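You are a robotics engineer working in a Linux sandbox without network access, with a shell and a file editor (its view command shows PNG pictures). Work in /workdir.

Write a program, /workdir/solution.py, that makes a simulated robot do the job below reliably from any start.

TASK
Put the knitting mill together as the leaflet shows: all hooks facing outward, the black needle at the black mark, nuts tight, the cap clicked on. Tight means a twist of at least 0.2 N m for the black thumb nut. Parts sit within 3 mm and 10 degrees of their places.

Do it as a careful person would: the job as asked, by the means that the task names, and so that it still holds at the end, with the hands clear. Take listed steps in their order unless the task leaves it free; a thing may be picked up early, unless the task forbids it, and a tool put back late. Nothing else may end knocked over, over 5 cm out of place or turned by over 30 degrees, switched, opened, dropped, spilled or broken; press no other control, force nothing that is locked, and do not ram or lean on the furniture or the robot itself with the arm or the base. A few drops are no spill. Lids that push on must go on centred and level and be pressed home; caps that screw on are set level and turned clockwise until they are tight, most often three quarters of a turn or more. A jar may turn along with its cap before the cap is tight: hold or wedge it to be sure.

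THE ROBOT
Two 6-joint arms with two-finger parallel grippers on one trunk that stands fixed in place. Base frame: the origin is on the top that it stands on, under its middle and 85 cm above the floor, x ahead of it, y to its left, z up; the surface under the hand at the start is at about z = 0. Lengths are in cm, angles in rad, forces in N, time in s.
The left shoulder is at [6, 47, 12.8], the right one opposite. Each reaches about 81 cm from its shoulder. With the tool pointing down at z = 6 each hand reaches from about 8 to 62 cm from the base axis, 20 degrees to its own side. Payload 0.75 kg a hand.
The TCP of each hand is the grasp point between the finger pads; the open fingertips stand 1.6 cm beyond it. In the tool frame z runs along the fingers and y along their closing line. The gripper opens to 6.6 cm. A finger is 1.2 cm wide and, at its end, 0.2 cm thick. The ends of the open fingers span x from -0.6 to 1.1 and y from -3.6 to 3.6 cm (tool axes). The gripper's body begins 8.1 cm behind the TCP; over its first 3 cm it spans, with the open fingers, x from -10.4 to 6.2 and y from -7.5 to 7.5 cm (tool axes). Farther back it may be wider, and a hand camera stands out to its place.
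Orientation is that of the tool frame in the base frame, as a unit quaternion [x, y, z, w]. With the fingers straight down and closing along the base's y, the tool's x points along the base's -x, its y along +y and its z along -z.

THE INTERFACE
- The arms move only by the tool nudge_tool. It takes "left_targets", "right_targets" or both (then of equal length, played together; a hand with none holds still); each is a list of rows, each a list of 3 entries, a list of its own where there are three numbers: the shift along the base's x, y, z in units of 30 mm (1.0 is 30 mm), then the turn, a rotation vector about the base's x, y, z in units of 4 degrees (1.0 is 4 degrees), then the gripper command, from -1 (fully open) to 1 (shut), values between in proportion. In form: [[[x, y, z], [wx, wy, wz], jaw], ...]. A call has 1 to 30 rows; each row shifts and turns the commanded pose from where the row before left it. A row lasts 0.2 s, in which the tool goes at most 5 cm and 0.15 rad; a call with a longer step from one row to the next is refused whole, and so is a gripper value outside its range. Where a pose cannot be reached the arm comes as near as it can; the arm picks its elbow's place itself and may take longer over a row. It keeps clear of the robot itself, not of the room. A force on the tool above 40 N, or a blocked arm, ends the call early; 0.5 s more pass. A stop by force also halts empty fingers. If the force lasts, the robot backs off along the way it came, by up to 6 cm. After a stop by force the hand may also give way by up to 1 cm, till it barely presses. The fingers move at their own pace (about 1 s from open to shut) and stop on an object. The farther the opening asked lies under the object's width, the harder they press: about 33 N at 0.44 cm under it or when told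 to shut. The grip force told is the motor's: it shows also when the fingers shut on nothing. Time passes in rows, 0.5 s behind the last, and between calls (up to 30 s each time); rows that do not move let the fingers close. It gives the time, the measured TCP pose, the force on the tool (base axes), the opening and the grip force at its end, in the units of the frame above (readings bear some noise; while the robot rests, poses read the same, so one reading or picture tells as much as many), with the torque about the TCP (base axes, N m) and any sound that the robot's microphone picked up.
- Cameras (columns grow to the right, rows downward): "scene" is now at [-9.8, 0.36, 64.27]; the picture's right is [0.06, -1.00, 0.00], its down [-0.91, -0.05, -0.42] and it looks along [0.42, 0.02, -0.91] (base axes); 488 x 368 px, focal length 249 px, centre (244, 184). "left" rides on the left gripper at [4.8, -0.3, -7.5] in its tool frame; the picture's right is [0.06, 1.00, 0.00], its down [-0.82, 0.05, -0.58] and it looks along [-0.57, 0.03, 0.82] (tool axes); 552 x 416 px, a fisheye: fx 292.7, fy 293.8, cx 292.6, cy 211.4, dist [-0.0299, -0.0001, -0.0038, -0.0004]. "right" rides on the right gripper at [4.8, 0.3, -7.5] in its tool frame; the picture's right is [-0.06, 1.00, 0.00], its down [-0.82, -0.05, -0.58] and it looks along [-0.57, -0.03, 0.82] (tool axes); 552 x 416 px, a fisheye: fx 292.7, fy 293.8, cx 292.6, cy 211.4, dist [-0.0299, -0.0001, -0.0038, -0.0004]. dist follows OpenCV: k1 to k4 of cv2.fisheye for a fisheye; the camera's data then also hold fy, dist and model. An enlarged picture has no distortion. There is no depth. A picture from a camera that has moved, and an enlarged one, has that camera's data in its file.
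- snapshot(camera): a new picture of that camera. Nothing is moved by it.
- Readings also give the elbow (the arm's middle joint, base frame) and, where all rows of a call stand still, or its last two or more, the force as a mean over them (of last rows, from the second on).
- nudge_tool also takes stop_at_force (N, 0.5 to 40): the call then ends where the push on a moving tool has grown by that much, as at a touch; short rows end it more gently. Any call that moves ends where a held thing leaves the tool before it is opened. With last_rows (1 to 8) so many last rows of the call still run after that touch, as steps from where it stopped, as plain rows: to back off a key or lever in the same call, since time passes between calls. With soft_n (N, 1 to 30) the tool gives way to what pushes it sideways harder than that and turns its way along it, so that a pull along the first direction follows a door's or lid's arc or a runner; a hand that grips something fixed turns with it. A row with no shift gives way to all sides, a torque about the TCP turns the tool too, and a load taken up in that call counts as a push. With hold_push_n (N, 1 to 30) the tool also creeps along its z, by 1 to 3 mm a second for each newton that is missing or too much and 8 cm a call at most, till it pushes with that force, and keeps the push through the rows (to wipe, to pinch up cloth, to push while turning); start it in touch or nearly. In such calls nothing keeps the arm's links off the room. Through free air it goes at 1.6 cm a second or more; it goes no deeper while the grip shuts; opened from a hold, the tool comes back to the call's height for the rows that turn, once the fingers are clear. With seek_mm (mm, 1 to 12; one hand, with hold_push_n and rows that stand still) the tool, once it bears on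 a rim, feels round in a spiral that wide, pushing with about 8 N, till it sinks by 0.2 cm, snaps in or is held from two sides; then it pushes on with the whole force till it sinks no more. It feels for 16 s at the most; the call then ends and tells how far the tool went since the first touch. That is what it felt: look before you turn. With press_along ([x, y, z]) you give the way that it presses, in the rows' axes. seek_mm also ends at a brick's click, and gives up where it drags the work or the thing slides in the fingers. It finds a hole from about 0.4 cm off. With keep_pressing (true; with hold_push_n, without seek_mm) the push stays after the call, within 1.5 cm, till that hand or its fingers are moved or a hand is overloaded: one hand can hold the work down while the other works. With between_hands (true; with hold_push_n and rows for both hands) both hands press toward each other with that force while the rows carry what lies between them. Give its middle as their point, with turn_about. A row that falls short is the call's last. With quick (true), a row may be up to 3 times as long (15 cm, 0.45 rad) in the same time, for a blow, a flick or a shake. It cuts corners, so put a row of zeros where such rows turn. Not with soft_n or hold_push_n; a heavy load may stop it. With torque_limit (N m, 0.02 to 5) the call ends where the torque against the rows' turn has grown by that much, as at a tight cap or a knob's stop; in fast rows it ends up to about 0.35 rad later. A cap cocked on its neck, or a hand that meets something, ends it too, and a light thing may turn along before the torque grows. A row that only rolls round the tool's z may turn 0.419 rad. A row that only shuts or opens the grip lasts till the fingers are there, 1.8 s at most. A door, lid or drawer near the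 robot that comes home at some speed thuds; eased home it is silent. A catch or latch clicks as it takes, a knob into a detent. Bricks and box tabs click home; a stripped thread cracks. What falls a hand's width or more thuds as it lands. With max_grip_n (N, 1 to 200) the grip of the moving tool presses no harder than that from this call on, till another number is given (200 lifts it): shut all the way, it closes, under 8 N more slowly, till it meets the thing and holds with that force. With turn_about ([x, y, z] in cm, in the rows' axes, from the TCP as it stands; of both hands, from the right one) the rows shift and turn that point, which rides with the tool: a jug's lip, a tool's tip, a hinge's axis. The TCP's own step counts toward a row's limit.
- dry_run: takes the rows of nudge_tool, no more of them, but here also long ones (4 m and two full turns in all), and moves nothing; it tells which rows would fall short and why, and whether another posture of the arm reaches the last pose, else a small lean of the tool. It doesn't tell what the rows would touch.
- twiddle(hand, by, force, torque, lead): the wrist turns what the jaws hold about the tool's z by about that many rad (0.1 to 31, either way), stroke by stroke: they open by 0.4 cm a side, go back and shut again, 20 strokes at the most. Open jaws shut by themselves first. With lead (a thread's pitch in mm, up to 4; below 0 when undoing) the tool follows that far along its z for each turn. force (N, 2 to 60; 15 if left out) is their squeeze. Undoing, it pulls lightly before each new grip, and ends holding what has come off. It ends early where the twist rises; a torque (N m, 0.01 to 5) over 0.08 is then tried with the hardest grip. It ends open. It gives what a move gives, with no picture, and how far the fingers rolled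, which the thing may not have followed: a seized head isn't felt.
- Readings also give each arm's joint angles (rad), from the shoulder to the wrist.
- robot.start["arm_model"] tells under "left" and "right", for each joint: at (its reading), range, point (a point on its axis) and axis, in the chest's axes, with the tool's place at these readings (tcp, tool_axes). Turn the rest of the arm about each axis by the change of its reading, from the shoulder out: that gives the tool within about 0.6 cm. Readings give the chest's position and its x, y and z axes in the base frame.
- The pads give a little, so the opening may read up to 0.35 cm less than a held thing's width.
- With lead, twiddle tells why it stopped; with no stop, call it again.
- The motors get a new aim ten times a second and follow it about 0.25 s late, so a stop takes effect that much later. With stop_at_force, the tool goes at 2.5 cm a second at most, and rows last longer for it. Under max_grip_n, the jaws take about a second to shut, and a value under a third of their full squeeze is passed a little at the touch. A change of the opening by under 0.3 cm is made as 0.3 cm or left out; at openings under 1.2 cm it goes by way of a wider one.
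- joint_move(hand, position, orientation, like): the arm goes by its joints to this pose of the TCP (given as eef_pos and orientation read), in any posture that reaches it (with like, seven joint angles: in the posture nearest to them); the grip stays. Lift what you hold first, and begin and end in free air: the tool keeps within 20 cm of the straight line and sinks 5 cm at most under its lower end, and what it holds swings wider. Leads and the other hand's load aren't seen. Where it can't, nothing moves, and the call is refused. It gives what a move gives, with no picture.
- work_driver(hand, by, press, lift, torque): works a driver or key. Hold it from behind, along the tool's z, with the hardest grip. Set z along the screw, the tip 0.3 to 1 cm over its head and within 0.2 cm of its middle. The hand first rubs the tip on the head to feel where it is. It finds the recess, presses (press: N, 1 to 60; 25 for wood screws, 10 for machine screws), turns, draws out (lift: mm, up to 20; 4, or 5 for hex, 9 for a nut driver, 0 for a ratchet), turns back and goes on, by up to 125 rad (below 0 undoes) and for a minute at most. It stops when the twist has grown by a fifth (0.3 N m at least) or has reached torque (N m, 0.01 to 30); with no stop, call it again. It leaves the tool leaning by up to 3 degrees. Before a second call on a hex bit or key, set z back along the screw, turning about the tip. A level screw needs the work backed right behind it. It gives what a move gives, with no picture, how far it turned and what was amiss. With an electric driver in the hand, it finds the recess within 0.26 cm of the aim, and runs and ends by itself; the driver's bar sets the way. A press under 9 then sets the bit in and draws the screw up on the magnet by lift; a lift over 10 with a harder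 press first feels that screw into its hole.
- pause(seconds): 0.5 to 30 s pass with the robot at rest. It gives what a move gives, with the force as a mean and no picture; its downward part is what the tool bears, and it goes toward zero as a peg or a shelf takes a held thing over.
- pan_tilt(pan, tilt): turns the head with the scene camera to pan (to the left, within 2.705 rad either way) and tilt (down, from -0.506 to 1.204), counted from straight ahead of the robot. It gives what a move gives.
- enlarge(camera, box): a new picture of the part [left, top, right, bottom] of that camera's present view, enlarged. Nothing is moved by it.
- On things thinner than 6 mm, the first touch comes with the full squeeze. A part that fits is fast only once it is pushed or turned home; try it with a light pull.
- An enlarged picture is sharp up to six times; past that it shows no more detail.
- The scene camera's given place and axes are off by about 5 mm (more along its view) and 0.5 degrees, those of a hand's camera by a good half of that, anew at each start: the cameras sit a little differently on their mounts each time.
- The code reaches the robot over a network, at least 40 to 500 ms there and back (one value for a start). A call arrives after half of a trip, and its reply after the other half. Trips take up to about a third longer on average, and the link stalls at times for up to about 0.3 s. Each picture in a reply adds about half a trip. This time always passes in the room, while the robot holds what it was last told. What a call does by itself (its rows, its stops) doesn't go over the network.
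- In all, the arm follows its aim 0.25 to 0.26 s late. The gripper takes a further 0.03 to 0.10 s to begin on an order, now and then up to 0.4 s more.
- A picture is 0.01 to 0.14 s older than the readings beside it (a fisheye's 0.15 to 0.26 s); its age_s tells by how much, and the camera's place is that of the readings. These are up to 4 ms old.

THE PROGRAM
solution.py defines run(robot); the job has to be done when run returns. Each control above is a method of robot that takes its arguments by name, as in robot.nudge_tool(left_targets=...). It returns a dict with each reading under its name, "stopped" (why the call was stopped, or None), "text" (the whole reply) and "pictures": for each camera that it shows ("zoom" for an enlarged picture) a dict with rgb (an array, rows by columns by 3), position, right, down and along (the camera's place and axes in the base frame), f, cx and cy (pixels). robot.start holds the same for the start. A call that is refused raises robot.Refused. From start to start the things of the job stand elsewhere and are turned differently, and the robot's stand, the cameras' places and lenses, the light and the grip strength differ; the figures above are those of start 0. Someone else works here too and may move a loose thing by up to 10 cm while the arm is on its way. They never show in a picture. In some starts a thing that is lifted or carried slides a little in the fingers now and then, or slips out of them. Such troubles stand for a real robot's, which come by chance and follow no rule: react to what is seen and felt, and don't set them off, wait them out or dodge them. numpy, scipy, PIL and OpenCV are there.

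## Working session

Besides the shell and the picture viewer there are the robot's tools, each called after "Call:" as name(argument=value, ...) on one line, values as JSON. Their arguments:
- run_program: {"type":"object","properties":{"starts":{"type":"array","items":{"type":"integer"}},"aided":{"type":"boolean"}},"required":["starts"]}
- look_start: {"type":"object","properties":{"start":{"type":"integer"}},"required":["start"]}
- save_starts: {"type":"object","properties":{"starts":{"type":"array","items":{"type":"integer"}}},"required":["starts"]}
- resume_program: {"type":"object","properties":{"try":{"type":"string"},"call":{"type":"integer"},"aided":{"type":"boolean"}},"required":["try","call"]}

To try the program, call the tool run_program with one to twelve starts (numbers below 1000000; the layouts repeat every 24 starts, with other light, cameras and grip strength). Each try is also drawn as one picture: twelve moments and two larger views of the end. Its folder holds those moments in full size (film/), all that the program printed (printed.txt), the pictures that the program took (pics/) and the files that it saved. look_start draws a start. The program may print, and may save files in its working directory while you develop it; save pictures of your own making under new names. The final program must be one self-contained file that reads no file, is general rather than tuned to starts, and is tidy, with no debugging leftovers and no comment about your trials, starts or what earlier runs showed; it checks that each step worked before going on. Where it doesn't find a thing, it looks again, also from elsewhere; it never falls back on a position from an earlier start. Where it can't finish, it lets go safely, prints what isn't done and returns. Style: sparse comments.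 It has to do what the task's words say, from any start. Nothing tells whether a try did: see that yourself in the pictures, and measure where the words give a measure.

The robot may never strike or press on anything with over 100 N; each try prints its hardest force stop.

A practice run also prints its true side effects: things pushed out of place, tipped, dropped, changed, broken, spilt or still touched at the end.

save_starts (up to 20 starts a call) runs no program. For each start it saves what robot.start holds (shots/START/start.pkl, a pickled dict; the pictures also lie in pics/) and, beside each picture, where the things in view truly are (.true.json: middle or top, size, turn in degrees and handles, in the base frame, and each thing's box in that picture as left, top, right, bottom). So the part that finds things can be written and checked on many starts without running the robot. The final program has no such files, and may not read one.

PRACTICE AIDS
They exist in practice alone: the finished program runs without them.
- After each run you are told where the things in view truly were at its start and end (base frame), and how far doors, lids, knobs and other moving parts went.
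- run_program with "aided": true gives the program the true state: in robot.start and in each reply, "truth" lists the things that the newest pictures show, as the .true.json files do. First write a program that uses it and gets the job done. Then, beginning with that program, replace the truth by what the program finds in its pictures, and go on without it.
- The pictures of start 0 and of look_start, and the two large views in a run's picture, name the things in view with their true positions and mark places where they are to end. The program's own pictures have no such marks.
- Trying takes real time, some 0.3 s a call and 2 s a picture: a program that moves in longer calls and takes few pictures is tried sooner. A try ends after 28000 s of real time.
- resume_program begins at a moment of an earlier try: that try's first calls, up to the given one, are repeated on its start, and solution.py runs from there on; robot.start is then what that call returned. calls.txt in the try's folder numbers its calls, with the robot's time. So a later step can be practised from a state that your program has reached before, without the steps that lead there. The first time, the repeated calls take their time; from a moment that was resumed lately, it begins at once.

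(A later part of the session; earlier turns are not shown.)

```bash
cd /workdir && wc -l src/*.py && cat src/h_work.py
```

```text
  106 src/a_geom.py
  303 src/b_vision.py
  198 src/c_kit.py
  294 src/d_arm.py
  206 src/e_find.py
  243 src/f_bench.py
  103 src/g_plan.py
  404 src/h_work.py
 1857 total
# ---------------------------------------------------------------- the work

TWISTS = 0.29, 0.27, 0.25, 0.21  # N m beyond the wrist's own friction that count as tight, grip by grip
THREAD = 12 * np.pi  # rad from the thread's start down to the lug
SLACK = 0.25  # cm by which a part may read short of its seat
NUDGES = [(0, 0), (0, 0), *(0.13 * radial(a * DEG)[:2] for a in (0, 180, 90, 270))]


class Fitter(Bench):

    def __init__(self, robot):
        super().__init__(robot)
        self.plan, self.gripped, self.held = None, None, None

    def choose(self, seat):
        """The plan for a seat: straight there if possible, else by way of a stand or a free spot."""
        def loose():
            free = sorted((p for p in self.pieces if p.part is seat.part and p.seat is None), key=lambda p: p.middle[1])
            return [p for p in self.pieces if p.seat is seat] or free

        if not loose() and not self.search(seat.part):
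            raise Trouble(f"no {seat.part.name} is to be seen")
        found = []
        for places, limit in ((lambda p: [seat], 2.5), (lambda p: stands(self, p), 6),
                              (lambda p: free_spots(self, p, seat), np.inf)):
            for piece in loose():
                seats = places(piece)
                found = sorted(found + (plans(self, piece, piece.T, seats) if seats else []), key=lambda plan: plan.cost)
                while found and found[0].cost < limit:
                    plan = found.pop(0)
                    tool = plan.start @ plan.grasp.T
                    plan.arm.jaw = plan.grasp.opening
                    if tool[0, 3] > 16 or not plan.arm.meets_robot(*self.route(plan.arm, plan.arm.true(), tool)):
                        self.tried.append(plan)
                        return plan
                    say("  meets robot")  #D
        raise Trouble(f"no grip is found for the {seat.part.name}")

    def close_look(self, arm, part, T, also=()):
        view = arm.look(np.concatenate([put(T, part.corners), *also]), 3.5)
        keep(view, part.name, arm, T0=T, mill=self.mill)  #D
        return view

    def inspect(self, arm, piece, T):
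        """Where the hand's camera shows a piece that should lie at T."""
        part, others = piece.part, self.things(piece)
        view, keyed = self.close_look(arm, part, T), [T @ key for key in part.keys]
        if piece.holder is RACK:
            fit = best_fit([view], part, keyed, spread([0.12, 0.12, 0.05], [0.7, 0.7, 2], pivot=6 * Z), others)
        elif piece.holder is MILL:
            fit = best_fit([view], part, keyed, spread([0.08, 0.08, 0.05], [2.5, 2.5, 2], pivot=Z), others)
        else:
            fit = self.set_down(view, part, self.fit_loose(view, part, [T], others, 0.5).T, others, 8)
            for starts in candidates(view, part, others)[:1] if fit.score < 0.8 else ():
                rival = self.set_down(view, part, self.fit_loose(view, part, starts, others).T, others, 25)
                say("  rival %.2f against %.2f" % (rival.score, fit.score))  #D
                rival.T = min((rival.T @ turn for turn in part.turns), key=lambda S: norm(gap(T, S)))
                fit = rival if rival.score > max(fit.score + 0.05, 0.62) else fit
        say("  inspect %.2f %.2f %.2f" % (fit.score, fit.share, fit.cover), wrel(T, fit.T))  #D
        if fit.score < 0.4:
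            self.pieces.remove(piece)
            raise Trouble(f"the {part.name} is not where it was")
        return fit.T

    def take(self, plan):
        """Grips and lifts the piece; tells whether it lay as planned."""
        arm, piece, grasp = plan.arm, plan.piece, plan.grasp
        self.travel(arm, raised(plan.start @ grasp.T, HOVER))
        piece.T = self.inspect(arm, piece, plan.start)
        off, tool = gap(plan.start, piece.T), piece.T @ grasp.T
        if (norm(off[:2]) > 0.8 or norm(off[3:5]) > 8 * DEG or abs(off[5]) > 20 * DEG
                or not arm.reaches(tool, raised(tool, HOVER))):
            return False
        plan.start = piece.T
        arm.sink(raised(tool, 0.6), 0.9, 0.12, tries=3)
        arm.go(tool, speed=0.5, free=False, still=2)
        say("  at grasp", wrel(tool, arm.true()))  #D
        if arm.true()[2, 3] > tool[2, 3] + 0.35:
            raise Trouble(f"the fingers did not get round the {piece.part.name}")
        width = arm.grip(0, 200)
        say("  width", width, wrel(tool, arm.true()))  #D
        if not grasp.width - 0.4 < width < grasp.width + grasp.play + 0.3:
            raise Trouble(f"the {piece.part.name} was missed")
        centre = pose(grasp.centre)
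        nominal = inv(grasp.T) @ centre
        self.gripped = moved(nominal, gap(nominal, inv(arm.true()) @ piece.T @ centre) * [1, 0, 1, 0, 1, 0]) @ inv(centre)
        piece.holder, piece.seat, self.plan, self.held = arm, None, plan, self.gripped
        arm.go(raised(tool, 2.6), speed=0.6, free=False)
        self.still_held()
        return True

    def still_held(self):
        if self.plan.arm.width < self.plan.grasp.width - 0.45:
            raise Trouble(f"the {self.plan.piece.part.name} slipped from the fingers")

    def see_held(self, plan, view):
        """Measures the piece's pose in the hand: as it was gripped, unless it has clearly slid."""
        piece, tool = plan.piece, plan.arm.true()
        T, others = tool @ self.gripped, self.things(piece)
        lever, swivel = T[:3, :3] @ plan.grasp.centre, 5 if piece.part in (YELLOW, THUMB_NUT) else 1.2
        pivot = pose(T[:3, 3] + lever, tool[:3, :3])
        slides = [pivot @ pose([x, 0, z], rot(Y * a * DEG)) @ inv(pivot) @ T
                  for x, z, a in ((0, 0, 0), (0, 0.4, 0), (0.3, 0, 0), (-0.3, 0, 0), (0, 0, 7), (0, 0, -7))]
        fit = best_fit([view], piece.part, [T], spread([0.1, 0.06, 0.1], [0.5, 2, swivel], tool, lever), others)
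        slid = best_fit([view], piece.part, slides, spread([0.3, 0.06, 0.4], [0.5, 7, swivel], tool, lever), others, T)
        say("  in hand %.2f %.2f" % (fit.score, fit.share), rel(T, fit.T), "slid %.2f" % slid.score, rel(T, slid.T), "width", plan.arm.width)  #D
        if slid.score > fit.score + 0.08:
            fit, self.gripped = slid, inv(tool) @ slid.T
        piece.T, self.held = fit.T, inv(tool) @ fit.T

    def aim(self, plan):
        """Looks at the mill and at what the hand holds; gives the pose that the piece is to get."""
        arm, piece, seat = plan.arm, plan.piece, plan.seat
        self.still_held()
        views = [arm.look()]
        keep(views[0], "wide", arm, mill=self.mill, T0=arm.true() @ self.held)  #D
        if piece.part not in (YELLOW, TEAL):
            mouth = put(self.mill @ seat.T, disc(1.6, seat.entry, seat.entry, 8))
            views.append(self.close_look(arm, piece.part, arm.true() @ self.held, [mouth]))
        piece.T = arm.true() @ self.held
        mill = self.see_mill(arm, *views)
        self.see_held(plan, views[-1])
        if seat.T[2, 3] < BOARD + 1:
            return self.mill @ seat.T @ plan.turn
        if mill is None or norm(gap(self.mill @ seat.T, mill @ seat.T)[:3]) > 0.7:
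            raise Trouble("the mill is not where it was")
        if seat.landmark is not None:
            shape, T = seat.landmark
            shift, clarity = align(views[-1], shape, mill @ T, [(piece.part.shape, piece.T)])
            say("   landmark %.2f" % clarity, shift * 10)  #D
            keep(views[-1], "landmark", arm, T0=piece.T, mill=mill, seat=piece.part.name, L=mill @ T)  #D
            mill = moved(mill, shift * (clarity > 1.15))
        return mill @ seat.T @ plan.turn

    def lower(self, arm, end, start, stop):
        """Takes the held piece down by stages between two heights over the end; gives the height that it got to."""
        above = np.inf
        for height in [*np.arange(start, stop + 0.3, -1.1), *(stop - 0.3 * np.arange(4))]:
            ran = arm.go(raised(end, height) @ inv(self.held), speed=0.5, free=False, still=2)
            before, above = above, (arm.true() @ self.held)[2, 3] - end[2, 3]
            say("   lower %.2f" % height, wrel(end, arm.true() @ self.held), arm.reply[arm.side + "_wrist_force"], sounds(arm))  #D
            stuck = not ran or (above - height > 0.45 and before - above < 0.15)
            if stuck or (height < stop and above < stop + SLACK):
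                break
        self.still_held()
        return above

    def wiggle(self, arm, end, above, stop):
        """Works a piece on that has caught part way; drawn up, it would jam and lift the mill."""
        back = heading(gap(arm.true() @ self.held, end))
        for turn, way in itertools.product((0, 0.6, -0.6), (0, 90, -90, 180)):
            aside = moved(end, np.r_[0.1 * radial(back + way * DEG), 0, 0, turn * DEG])
            say("  wiggle", turn, way)  #D
            arm.go(raised(aside, above + 0.15) @ inv(self.held), speed=0.5, free=False, still=2)
            above = self.lower(arm, aside, above - 0.35, stop)
            if above < stop + SLACK:
                return True
        return False

    def insert(self, plan):
        """Brings the held piece into its seat; gives its pose there and whether it was felt to get down."""
        arm, seat, part = plan.arm, plan.seat, plan.piece.part
        end = self.mill @ seat.T @ plan.turn
        self.travel(arm, raised(end, seat.entry + seat.lookout) @ inv(self.held), put(self.held, part.corners), plan.piece)
        for nudge in NUDGES:
            end = moved(self.aim(plan), nudge)
            if part is THUMB_NUT and (tilt(plan.piece.T) > 5 * DEG or norm(self.held[:2, 3]) > 0.3):
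                raise Trouble("the nut sits askew in the fingers")
            points = put(self.held, [-7 * X, 7 * X] if part is TEAL else [0 * X])
            arm.sink(raised(end, seat.entry + 0.3) @ inv(self.held), 0.5, 0.06, points)
            above = self.lower(arm, end, seat.entry - 0.25, seat.release)
            if above < seat.release + SLACK:
                return end, True
            if above < seat.entry - 0.4:
                return end, self.wiggle(arm, end, above, seat.release)
            keep(arm.look(put(end, disc(1, seat.entry, seat.entry, 8)), 3), "stuck", arm, T0=arm.true() @ self.held, mill=end @ inv(seat.T @ plan.turn))  #D
            arm.go(raised(end, seat.entry + seat.lookout + 0.4) @ inv(self.held), speed=0.8, free=False, still=3)
        raise Trouble(f"the {part.name} does not go in")

    def let_go(self, arm):
        tool = arm.true()
        arm.ease()
        arm.grip(min(OPEN, arm.width + 0.85))
        back = tool @ pose(-HOVER * Z)
        if arm.reaches(back):
            arm.go(back, speed=1.0, free=False, still=2)

    def clicked(self):
        return self.sounds[-1:] == ["snap"]

    def click_on(self, arm, piece):
        """Presses on the cap with the shut fingers, harder by steps, until it is heard to snap on."""
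        points = self.obstacles(piece)
        turn = min(RED.turns, key=lambda turn: stance_cost(self, arm, piece.T @ turn @ PRESS, 0, HOVER, points))
        for _ in range(3):
            if self.clicked():
                return
            arm.jaw = 2.5
            self.travel(arm, raised(piece.T @ turn @ PRESS, 2.0), but=piece)
            self.see_mill(arm, arm.look())
            seen = self.check(arm, piece)
            tool = moved(piece.T @ turn @ PRESS, gap(piece.T, seen)[:2])
            arm.grip(0)
            arm.sink(raised(tool, 0.5), 0.5, 0.08)
            for force in range(0, 80, 4):
                if not arm.go(tool, speed=0.3, free=False, still=3, push=force):
                    break
                say("   press", force, wrel(tool, arm.true()), arm.reply[arm.side + "_wrist_force"])  #D
                if self.clicked() or arm.reply[arm.side + "_wrist_force"][2] > 33 or gap(tool, arm.true())[2] < -0.4:
                    break
            arm.ease()
            arm.go(raised(tool, 2.0), speed=1.0, free=False, still=2)
        if not self.clicked():
            print("The cap was pressed hard but not heard to click.")

    def carry(self, plan):
        """Takes the held piece to the plan's seat; a nut is started on its thread and stays in the fingers."""
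        arm, piece, seat = plan.arm, plan.piece, plan.seat
        if piece.part is RED:
            self.sounds.clear()
        piece.T, down = self.insert(plan)
        self.plan = None
        piece.holder = MILL if seat.T[2, 3] > BOARD + 1 else RACK if seat.entry else None
        piece.seat = seat if seat in SEATS else None
        if piece.part is THUMB_NUT:
            arm.roll(1.5, 0.2)
            arm.ease()
            piece.turned = 1.5
        else:
            self.let_go(arm)
        return down

    def check(self, arm, piece, slack=0.7):
        view = self.close_look(arm, piece.part, piece.T)
        starts = [raised(piece.T, z) for z in np.arange(0, piece.seat.entry + 0.3, 0.8)]
        fit = best_fit([view], piece.part, starts, spread([0.08, 0.08, 0.3], [1.5, 1.5, 3]), self.things(piece))
        say("  check %.2f %.2f %.2f" % (fit.score, fit.share, fit.cover), wrel(piece.T, fit.T))  #D
        proud = fit.T[2, 3] > piece.T[2, 3] + slack and piece.part is not YELLOW  # the clamp ring takes that one down
        if fit.cover < 0.3 or proud:
            piece.T, piece.sits = fit.T, False
            raise Trouble(f"the {piece.part.name} is not on its seat")
        return fit.T

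    def centre_on(self, arm, piece, pad, clearance):
        """Brings the open fingers round a nut on its stud, pad cm along them and clearance above the lug."""
        T = raised(self.mill @ piece.seat.T, 0.6 * max(0, 1 - piece.turned / THREAD))
        tool = arm.true()
        under = moved(T, gap(T, tool)[:2])
        places = [T, under, *(moved(under, 0.35 * radial(a * DEG)) for a in range(0, 360, 60))]
        starts = [place @ spin(a * DEG) for a in (-10, 0, 10) for place in places]
        fit = best_fit([self.close_look(arm, THUMB_NUT, T)], THUMB_NUT, starts, spread([0.3, 0.3, 0.1], [0.5, 0.5, 15]),
                       self.things(piece))
        say("  centre %.2f %.2f %.2f" % (fit.score, fit.share, fit.cover), wrel(T, fit.T), wrel(tool, fit.T)[:2])  #D
        if fit.share < 0.2:
            raise Trouble("the nut is not on its stud")
        place = [*fit.T[:2, 3], piece.seat.T[2, 3] + 1.5 + clearance]
        goal = hand_pose(place, heading(-tool[:3, 0]) / DEG) @ pose(-pad * X)
        if norm(gap(tool, goal)[:2]) > 0.08 or abs(gap(tool, goal)[2]) > 0.15:
            arm.go(raised(goal, 0.6), speed=1.0)
            arm.sink(goal, 0.3, 0.07, tries=3)
            arm.ease()
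        return goal

    def run_down(self, arm, piece):
        """Turns a nut stroke by stroke until the twist rises."""
        tool = None
        for stroke in range(12):
            arm.grip(4.1)
            look = stroke % 3 == 0 or norm(gap(tool, arm.true())[:3]) > 0.25
            arm.roll(-2.8 - arm.q[5] * arm.spin, still=3 * look)
            if look:
                tool = self.centre_on(arm, piece, 0.0, 0.6)
            if arm.grip(0, 20) < 2.3:
                raise Trouble("the nut was missed")
            before, fast = arm.q[5], np.clip(THREAD - 2 - piece.turned, 0, 5.6)
            ran = all(arm.roll(angle, step, torque_limit=limit)
                      for angle, step, limit in ((fast, 0.4, 0.2), (5.6 - fast, 0.1, 0.12)) if angle > 0.05)
            piece.turned += abs(arm.q[5] - before)
            self.st(arm, "roll %.1f" % piece.turned, tool)  #D
            if not ran:
                return
            arm.drag.append(arm.reply[arm.side + "_torque"][2])
        raise Trouble("the nut does not come to rest on the lug")

    def cinch(self, arm, piece):
        """Turns a nut on in small steps with the hardest grip; gives the greatest twist that it took."""
        arm.grip(4.1)
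        arm.roll(-1.5 - arm.q[5] * arm.spin, still=3)
        tool = self.centre_on(arm, piece, 0.35, 0.35)
        width, torques, twist = arm.grip(0, 200), [], 0.0
        while len(torques) < 30 and twist < TWISTS[0] and arm.width > max(width - 0.06, 2.3):
            arm.roll(0.03, still=3)
            self.st(arm, "fine", tool)  #D
            torques.append(arm.reply[arm.side + "_torque"][2])
            if len(torques) >= 3:
                twist = max(twist, np.mean(torques[-3:]) - np.mean(arm.drag))
            if len(torques) > 9 and twist < 0.07:
                break
        piece.turned += 0.03 * len(torques)
        arm.roll(-0.03)
        say("  twist %.2f drag %.2f" % (twist, np.mean(arm.drag)))  #D
        return twist

    def tighten(self, arm, piece):
        if arm in self.parked:
            arm.jaw = 4.1
            self.travel(arm, hand_pose(put(self.mill @ piece.seat.T, 4 * Z), -70 * arm.sign), but=piece)
        twist = 0.0
        for enough in TWISTS:
            if twist < 0.07:
                self.run_down(arm, piece)
            twist = max(twist, self.cinch(arm, piece))
            if twist >= enough:
                arm.grip(3.0)
                self.let_go(arm)
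                return
        raise Trouble("the nut does not get tight")

    def st(self, arm, tag, tool):  #D
        say("    ", tag, "q6 %.3f lag %.3f" % (arm.q[5], arm.aim[5] - arm.q[5]), wrel(tool, arm.true())[:3], arm.reply[arm.side + "_wrist_force"], arm.reply[arm.side + "_torque"][2], arm.width, sounds(arm))  #D

    def work_on(self, seat):
        """One go at a seat."""
        piece = next((p for p in self.pieces if p.seat is seat and p.sits), None)
        arm = min(self.arms, key=lambda arm: norm(put(self.mill, seat.T[:3, 3]) - arm.points[0]))
        if piece is None:
            plan = self.choose(seat)
            arm, piece = plan.arm, plan.piece
            say("==", SEATS.index(seat), seat.part.name, arm.side, "cost %.2f" % plan.cost, "t", self.robot.t, "call", self.robot.n, "staged" * (plan.seat is not seat), "yaw/lean", [(round(heading(-T[:3, 0]) / DEG), round(180 - tilt(T) / DEG)) for T in (plan.start @ plan.grasp.T, self.mill @ plan.seat.T @ plan.turn @ plan.grasp.T)])  #D
            if not self.take(plan):
                return
            down = self.carry(plan)
            if plan.seat is not seat:
                return
            piece.sits = True
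            if seat.part is not THUMB_NUT:
                self.check(arm, piece, 0.7 if down else SLACK)
        if seat.part is RED:
            self.click_on(arm, piece)
        if seat.part is THUMB_NUT:
            self.tighten(arm, piece)
            self.track_mill()
        piece.home, self.tried = True, []

    def put_back(self):
        """Sets down what a hand still holds where it was taken, and opens the hands."""
        plan = self.plan
        if plan is not None and plan.arm.width > plan.grasp.width - 0.45:
            arm, tool = plan.arm, plan.start @ inv(self.held)
            self.travel(arm, raised(tool, HOVER), put(self.held, plan.piece.part.corners), plan.piece)
            arm.sink(raised(tool, 2.3), 0.5, 0.06, put(self.held, [0 * X]))
            self.lower(arm, plan.start, 1.7, 0)
        self.plan = None
        for arm in self.arms:
            if arm not in self.parked:
                self.let_go(arm)

    def open_seats(self):
        done = [piece.seat for piece in self.pieces if piece.home]
        return [seat for seat in SEATS if seat not in done]

    def take_stock(self):
        self.put_back()
        self.track_mill()
        self.review()
        self.survey()

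    def prepare(self):
        self.find_mill()
        self.survey()
        for arm in self.arms:
            self.calibrate(arm)

    def assemble(self):
        goes, sure = dict.fromkeys(SEATS, 0), True
        while self.open_seats():
            seat = self.open_seats()[0]
            checkpoint(self, SEATS.index(seat))  #D
            goes[seat] += 1
            if goes[seat] > 10:
                raise Trouble(f"the {seat.part.name} could not be fitted")
            try:
                if sure:
                    self.work_on(seat)
                if not sure or not self.open_seats():
                    self.take_stock()
                sure = True
            except Trouble as trouble:
                say("!!", trouble, "t", self.robot.t, "call", self.robot.n, [sounds(a) for a in self.arms])  #D
                sure = False


def run(robot):
    fitter = Fitter(robot)
    try:
        fitter.prepare()
        fitter.assemble()
    except Trouble as trouble:
        print(f"Stopped because {trouble}.")
        with contextlib.suppress(Trouble):
            fitter.put_back()
            fitter.park(*fitter.arms)
    left = [seat.part.name for seat in fitter.open_seats()]
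    print("Not fitted: " + ", ".join(left) if left else "The mill is put together.")
```

```bash
cd /workdir && cat src/a_geom.py src/b_vision.py
```

```text
"""Assembles the knitting mill. Lengths are in cm, poses are 4 x 4 matrices."""
import contextlib
import functools
import itertools
import re

import cv2
import numpy as np
from scipy import ndimage
from scipy.optimize import least_squares
from scipy.spatial import ConvexHull
from scipy.spatial.transform import Rotation

X, Y, Z = np.eye(3)
DEG = np.pi / 180
DOWN = np.diag([-1.0, 1.0, -1.0])


class Trouble(Exception):
    pass


def unit(v):
    return v / (np.linalg.norm(v, axis=-1, keepdims=True) + 1e-12)


def norm(v):
    return float(np.linalg.norm(v))


def wrap(a, period=2 * np.pi):
    return (a + period / 2) % period - period / 2


def rot(w):
    a = norm(w)
    if a < 1e-12:
        return np.eye(3)
    x, y, z = np.asarray(w) / a
    k = np.array([[0, -z, y], [z, 0, -x], [-y, x, 0]])
    return np.eye(3) + np.sin(a) * k + (1 - np.cos(a)) * k @ k


def rotvec(R):
    return Rotation.from_matrix(R).as_rotvec()


def pose(p=(0, 0, 0), R=None):
    T = np.eye(4)
    T[:3, 3] = p
    if R is not None:
        T[:3, :3] = R
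    return T


def inv(T):
    return pose(-T[:3, :3].T @ T[:3, 3], T[:3, :3].T)


def put(T, P):
    return np.asarray(P, float) @ T[:3, :3].T + T[:3, 3]


def spin(a):
    return pose(R=rot(Z * a))


def heading(v):
    return float(np.arctan2(v[1], v[0]))


def radial(a):
    return np.stack([np.cos(a), np.sin(a), 0 * a], -1)


def gap(A, B):
    """Shift and turn, in the outer axes, that lead from pose A to pose B."""
    return np.r_[B[:3, 3] - A[:3, 3], rotvec(B[:3, :3] @ A[:3, :3].T)]


def moved(T, d):
    d = np.r_[d, np.zeros(6 - len(d))]
    return pose(T[:3, 3] + d[:3], rot(d[3:]) @ T[:3, :3])


def raised(T, dz):
    return moved(T, Z * dz)


def at_height(T, z):
    return raised(T, z - T[2, 3])


def level(T):
    return pose([*T[:2, 3], 0], rot(Z * heading(T[:3, 0])))


def tilt(T):
    return float(np.arccos(np.clip(T[2, 2], -1, 1)))


def hand_pose(p, yaw=0.0, lean=0.0):
    """A hand over p, its camera behind it as seen along yaw, its fingers leaning ahead (degrees)."""
    return pose(p, rot(Z * yaw * DEG) @ rot(-Y * lean * DEG) @ DOWN)


# ---------------------------------------------------------------- vision

# hue and its tolerance in degrees, the saturations where the colour begins and is sure, their change with hue
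HUES = {"pink": (343, 22, 0.09, 0.15, 0), "red": (0, 14, 0.45, 0.62, 0), "orange": (22, 12, 0.5, 0.62, 0.02),
        "yellow": (48, 17, 0.37, 0.52, -0.02), "green": (108, 34, 0.17, 0.27, 0), "teal": (173, 19, 0.23, 0.36, 0),
        "wood": (32, 12, 0.15, 0.24, 0)}
GREY = np.array([0.93, 1.0, 1.065])  # the board's colour, to which each camera is balanced
BLOOM = 0.4  # pixels by which the brighter side spreads over an edge, per unit of contrast


def ramp(v, low, high):
    return np.clip((v - low) / (high - low), 0, 1)


def likeness(colour, rgb, around=0.62):
    """How much each pixel looks like the colour, from 0 to 1, amid things as bright as around."""
    h, s, v = np.moveaxis(cv2.cvtColor(rgb.astype(np.float32), cv2.COLOR_RGB2HSV), -1, 0)
    if colour == "white":
        return ramp(v, 0.4, 0.65) * ramp(s, 0.3, 0.16)
    if colour == "black":
        return ramp(v / around, 0.8, 0.56) * ramp(s * v, 0.16, 0.08)
    if colour == "blue":
        return ramp(abs(h - 205), 34, 22) * ramp((rgb[..., 1] - rgb[..., 0]) / (v + 0.03), 0.09, 0.125) * ramp(v, 0.08, 0.18)
    hue, width, faint, sure, slope = HUES[colour]
    off = wrap(h - hue, 360)
    s = s - slope * off * (ramp(v, 0.95, 0.82) if colour == "orange" else 1)  # overexposed orange turns yellowish
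    return ramp(abs(off), 1.3 * width, 0.8 * width) * ramp(s, faint, sure) * ramp(v, 0.08, 0.18)


class View:
    def __init__(self, picture, gain=1.0):
        self.rgb = np.minimum(np.asarray(picture["rgb"]) / 255 * gain, 1).astype(np.float32)
        axes = np.array([picture["right"], picture["down"], picture["along"]], float).T
        self.T = pose(picture["position"], Rotation.from_matrix(axes).as_matrix())
        self.f = np.array([picture["f"], picture.get("fy", picture["f"])], float)
        self.c = np.array([picture["cx"], picture["cy"]], float) - 0.5
        self.dist = picture["dist"] if picture.get("model") == "fisheye" else None
        self.size = np.array(self.rgb.shape[1::-1])
        self.hands = []

    def stretch(self, angle):
        return 1 + sum(k * angle ** (2 * i + 2) for i, k in enumerate(self.dist))

    def project(self, P):
        Q = put(inv(self.T), P)
        if self.dist is None:
            return Q[..., :2] / np.maximum(Q[..., 2:], 1e-3) * self.f + self.c
        angle = np.minimum(np.arccos(np.clip(unit(Q)[..., 2:], -1, 1)), 1.5)
        return unit(Q[..., :2]) * angle * self.stretch(angle) * self.f + self.c

    def rays(self, uv):
        m = (np.asarray(uv, float) - self.c) / self.f
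        if self.dist is None:
            d = np.concatenate([m, np.ones_like(m[..., :1])], -1)
        else:
            angle = r = np.linalg.norm(m, axis=-1, keepdims=True)
            for _ in range(6):
                angle = r / self.stretch(angle)
            d = np.concatenate([unit(m) * np.sin(angle), np.cos(angle)], -1)
        return unit(d @ self.T[:3, :3].T)

    def on_plane(self, uv, z):
        d = self.rays(uv)
        return self.T[:3, 3] + d * (z - self.T[2, 3]) / np.minimum(d[..., 2:], -1e-3)

    def shows(self, uv, margin=3):
        inside = ((uv > margin) & (uv < self.size - 1 - margin)).all(-1)
        if self.dist is not None:
            inside &= np.linalg.norm((uv - self.c) / self.f, axis=-1) < 0.93
        return inside

    def box(self, P, zoom):
        """The part of the picture that holds the points, for an enlargement by zoom at most."""
        uv = self.project(np.atleast_2d(P))
        half = np.clip(0.6 * np.ptp(uv, axis=0).max() + 6, self.size / zoom / 2, self.size / 2)
        middle = np.clip((uv.min(0) + uv.max(0)) / 2, half, self.size - half)
        return np.r_[middle - half, middle + half].round().astype(int).tolist()

    def clear(self, P, things):
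        """Which points are in the picture and not hidden."""
        rays = P - self.T[:3, 3]
        depth = cast(self.hands + things, self.T[:3, 3], unit(rays))[0]
        return self.shows(self.project(P)) & (depth > np.linalg.norm(rays, axis=1) - 0.1)

    def scale(self, P):
        """Pixels to the cm at a point."""
        return self.f[0] / norm(P - self.T[:3, 3])

    def mask(self, colour):
        rgb = cv2.GaussianBlur(self.rgb, (0, 0), 0.7)
        if colour == "white":
            return ramp(rgb.min(2) / np.percentile(rgb.min(2), 99.5), 0.74, 0.88) * likeness(colour, rgb)
        if colour != "black":
            return likeness(colour, rgb)
        grey = ramp(np.ptp(rgb, axis=2) / (rgb.max(2) + 0.02), 0.36, 0.26) * (rgb.min(2) < 0.8)
        reach = 2.5 * self.f[0] / self.T[2, 3]
        weight = grey * rgb.max(2) ** 2 + 1e-3
        around = ndimage.uniform_filter(weight * rgb.max(2), 2 * reach) / ndimage.uniform_filter(weight, 2 * reach)
        return likeness(colour, rgb, np.maximum(around, 0.3))

    def sample(self, uv):
        uv = uv.astype(np.float32)
        return cv2.remap(self.rgb, uv[..., 0], uv[..., 1], cv2.INTER_CUBIC,
                         borderMode=cv2.BORDER_REPLICATE).clip(0, 1)


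class Solid:
    """A convex body less some convex holes, with points strewn along its edges."""

    def __init__(self, corners, colour, holes=(), step=0.15, traced=True):
        self.corners = corners = np.asarray(corners, float)
        self.colour, self.holes, self.traced = colour, holes, traced
        hull = ConvexHull(corners)
        self.planes = np.unique(hull.equations.round(5), axis=0)
        self.middle = (corners.min(0) + corners.max(0)) / 2
        self.radius = np.linalg.norm(corners - self.middle, axis=1).max()
        rows = []
        for i, others in enumerate(hull.neighbors):
            for k, j in enumerate(others):
                n, m = hull.equations[i, :3], hull.equations[j, :3]
                if j > i and n @ m < 0.9999:
                    a, b = corners[np.delete(hull.simplices[i], k)]
                    count = max(1, round(norm(b - a) / step))
                    rows += [(a + (b - a) * (t + 0.5) / count, (b - a) / count, n, m)
                             for t in range(count)]
        self.edges = np.array(rows)
        rims = [h.edges[abs(self.depth(h.edges[:, 0])) < 2e-3] for h in holes if h.traced]
        self.rims = np.concatenate(rims) if rims else self.edges[:0]

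    def depth(self, P):
        return -(P @ self.planes[:, :3].T + self.planes[:, 3]).max(-1)

    def inset(self, P):
        """How far points lie within the outline, seen from above."""
        sides = self.planes[abs(self.planes[:, 2]) < 0.01]
        return -(P @ sides[:, :3].T + sides[:, 3]).max(-1)

    def span(self, eye, rays):
        slope = rays @ self.planes[:, :3].T
        slope[abs(slope) < 1e-9] = 1e-9
        t = -(self.planes[:, :3] @ eye + self.planes[:, 3]) / slope
        return np.where(slope < 0, t, -1e9).max(1), np.where(slope > 0, t, 1e9).min(1)

    def hit(self, eye, rays):
        enter, leave = self.span(eye, rays)
        colours = np.full(len(rays), self.colour, object)
        for hole in self.holes:
            a, b = hole.span(eye, rays)
            through = (a < enter + 0.01) & (b > enter) & (b > a)
            enter = np.where(through, b, enter)
            colours[through] = hole.colour
        return np.where((enter < leave - 0.01) & (enter > 0), enter, np.inf), colours

    def outline(self, eye, creases=False):
        to_eye = eye - self.edges[:, 0]
        front = (self.edges[:, 2:] * to_eye[:, None]).sum(-1) > 0
        sharp = creases & front[:, 0] & ((self.edges[:, 2] * self.edges[:, 3]).sum(1) < 0.8)
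        return np.concatenate([self.edges[sharp | (front[:, 0] != front[:, 1])], self.rims])[:, :2]


def cast(things, eye, rays):
    """Distance and colour of what each ray meets first among (solids, pose) pairs."""
    depth = np.full(len(rays), np.inf)
    colours = np.full(len(rays), "", object)
    for solids, T in things:
        e, d = put(inv(T), eye), rays @ T[:3, :3]
        for solid in solids:
            v = solid.middle - e
            near = np.flatnonzero(v @ v - (d @ v) ** 2 < solid.radius ** 2)
            if len(near):
                t, c = solid.hit(e, d[near])
                first = t < depth[near]
                depth[near[first]], colours[near[first]] = t[first], c[first]
    return depth, colours


def contour(view, shape, T, others):
    """Outline points of the shape that the view should show, with the colours beside them."""
    eye = view.T[:3, 3]
    parts = [(s.outline(put(inv(T), eye)), s.colour) for s in shape if s.traced]
    edges = np.concatenate([e for e, _ in parts])
    own = np.concatenate([np.full(len(e), c, object) for e, c in parts])
    P, run = put(T, edges[:, 0]), edges[:, 1] @ T[:3, :3].T
    uv = view.project(P)
    length = np.linalg.norm(view.project(P + run) - uv, axis=1)
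    keep = view.shows(uv) & (np.diff(np.floor(np.cumsum(length) / 2.5), prepend=0) > 0)
    local, P, run, own = edges[keep, 0], P[keep], run[keep], own[keep]
    distance = np.linalg.norm(P - eye, axis=1)
    ray = unit(P - eye)
    side = unit(np.cross(ray, run)) * 1.3 / view.f[0]
    depth, colours = cast([(shape, T)] + list(others), eye,
                          unit(np.concatenate([ray, ray + side, ray - side])))
    (_, plus, minus), depth = colours.reshape(3, -1), depth.reshape(3, -1)
    keep = (depth[0] > distance - 0.12) & ((plus == own) != (minus == own))
    keep &= np.where(plus == own, depth[2], depth[1]) > distance - 0.5
    side[plus == own] *= -1
    uv = view.project(P)
    tangent = unit(view.project(P + 0.1 * run) - uv)
    normal = tangent[:, ::-1] * [1, -1]
    normal *= np.sign(((view.project(P + side * distance[:, None]) - uv) * normal).sum(1))[:, None]
    beyond = np.where(plus == own, minus, plus)
    return local[keep], uv[keep], normal[keep], own[keep], beyond[keep]


def find_edges(view, uv, normal, own, beyond, reach):
    """The best colour edge along each normal: its offset in pixels, weight and contrast."""
    steps = np.arange(-reach - 2.5, reach + 2.6, 0.5)
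    line = uv[:, None] + normal[:, None] * steps[:, None]
    aside = normal[:, None, ::-1] * [1, -1]
    rgb = sum(view.sample(line + k * aside) for k in (-0.8, 0, 0.8)) / 3
    slope = np.linalg.norm(ndimage.gaussian_filter1d(rgb, 1.3, 1, order=1), axis=2)
    like = np.zeros(slope.shape)
    for colour in set(own):
        like[own == colour] = likeness(colour, rgb[own == colour], rgb[own == colour].max((1, 2))[:, None] + 0.01)
    dark = beyond == "hole"
    light = rgb[dark].mean(2)
    like[dark] = ramp(light / (light.max(1, keepdims=True) + 1e-3), 0.45, 0.9)
    behind = np.zeros(slope.shape)
    for colour in set(beyond) & set(HUES):
        rows = (beyond == colour) & np.isin(own, ("blue", "black"))
        if rows.any():
            behind[rows] = -likeness(colour, rgb[rows])
    cool = ramp((rgb[..., 2] - rgb[..., 0]) / (rgb.max(2) + 0.03), 0, 0.16) * ((own == "blue") & (beyond != ""))[:, None]
    fall = np.max([np.maximum(a[:, 1:-9] - a[:, 9:-1], a[:, 3:-7] - a[:, 7:-3]) for a in (like, behind, cool)], 0)
    left, mid, right = slope[:, 4:-6], slope[:, 5:-5], slope[:, 6:-4]
    weight = ramp(fall, 0.1, 0.5) * ramp(mid, 0.008, 0.03) * ((mid >= left) & (mid > right))
    best = (weight * np.sqrt(mid) * np.exp(-(steps[5:-5] / reach) ** 2)).argmax(1)
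    light = np.log(rgb.mean(2) + 0.05)
    a, b, c, w, contrast = (v[np.arange(len(uv)), best]
                            for v in (left, mid, right, weight, light[:, 1:-9] - light[:, 9:-1]))
    return steps[5:-5][best] + 0.25 * (a - c) / np.minimum(a - 2 * b + c, -1e-6), w, contrast


def align(view, shape, T, others, reach=0.3):
    """The level shift that lays a shape's edges on the strongest in a view, and how far it stands out."""
    edges = np.concatenate([s.outline(put(inv(T), view.T[:3, 3]), True) for s in shape])
    P, run = put(T, edges[:, 0]), edges[:, 1] @ T[:3, :3].T
    clear = view.clear(P, [(shape, T)] + others)
    if clear.mean() < 0.25:
        return np.zeros(3), 0.0
    P, run, width = P[clear], run[clear], 0.025 * view.scale(P[0])
    normal = unit(view.project(P + 0.1 * run) - view.project(P))[:, ::-1] * [width, -width]
    steps = np.arange(-reach, reach + 0.01, 0.02)
    shifts = np.array([(x, y, 0) for x in steps for y in steps])
    uv = view.project(P + shifts[:, None])
    light = np.log(cv2.GaussianBlur(view.rgb, (0, 0), width) + 0.1)
    a, b = (cv2.remap(light, *np.moveaxis(np.float32(uv + k * normal), -1, 0), cv2.INTER_LINEAR) for k in (1, -1))
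    score = np.sqrt(np.linalg.norm(a - b, axis=2)).mean(1)
    best = (score * np.exp(-(shifts ** 2).sum(1) / (1.4 * reach) ** 2)).argmax()
    return shifts[best], float(score[best] / np.median(score))


def spread(shift, turn, axes=None, pivot=(0, 0, 0)):
    """Information matrix of a pose known to these cm and degrees along the axes, at a point off its origin."""
    sigma = np.r_[np.ones(3) * shift, np.ones(3) * turn * DEG]
    B = np.kron(np.eye(2), np.eye(3) if axes is None else axes[:3, :3])
    lever = np.eye(6)
    lever[:3, 3:] = np.cross(np.eye(3), pivot).T
    return lever.T @ B @ np.diag(sigma ** -2.0) @ B.T @ lever


class Fit:
    """The pose that lays a shape's outline on the edges in some views."""

    def __init__(self, views, shape, guess, prior, others=(), reaches=(7, 4, 2.5, 2), start=None):
        self.T = guess if start is None else start
        self.info, self.share, self.count, self.bloom = np.zeros((6, 6)), 0.0, 0.0, BLOOM
        for reach in reaches:
            found = []
            for view in views:
                local, uv, normal, own, beyond = contour(view, shape, self.T, view.hands + list(others))
                if len(uv):
                    offset, weight, contrast = find_edges(view, uv, normal, own, beyond, reach)
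                    found.append((view, local, uv + normal * offset[:, None], normal, weight, contrast))
            if not found:
                return
            self.settle(found, guess, prior, reach)
        self.found = found

    def settle(self, found, guess, prior, reach):
        weight, contrast = (np.concatenate([f[k] for f in found]) for k in (4, 5))
        for scale in np.maximum(reach * np.array([1.0, 0.6, 0.4, 0.3]), 0.7):
            J, miss = [], []
            for view, local, target, normal, _, _ in found:
                P = put(self.T, local)
                uv = view.project(P)
                g = np.stack([((view.project(P + 1e-3 * e) - uv) * normal).sum(1) for e in (X, Y, Z)], 1)
                J.append(1e3 * np.c_[g, np.cross(P - self.T[:3, 3], g)])
                miss.append(((target - uv) * normal).sum(1))
            J, miss = np.c_[np.concatenate(J), contrast], np.concatenate(miss) - self.bloom * contrast
            w = weight / (1 + (miss / scale) ** 2) ** 2
            trust = w / (0.6 + 0.12 * reach) ** 2
            H = J.T @ (J * trust[:, None])
            H[6, 6] += 25
            self.info = H[:6, :6] - np.outer(H[6, :6], H[6, :6]) / H[6, 6]
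            H[:6, :6] += prior
            pull = J.T @ (miss * trust) + np.r_[prior @ gap(self.T, guess), 25 * (BLOOM - self.bloom)]
            step = np.linalg.solve(H, pull)
            self.T, self.bloom = moved(self.T, step[:6]), self.bloom + step[6]
        self.count = float(w.sum())
        self.share = self.count / len(w)
```

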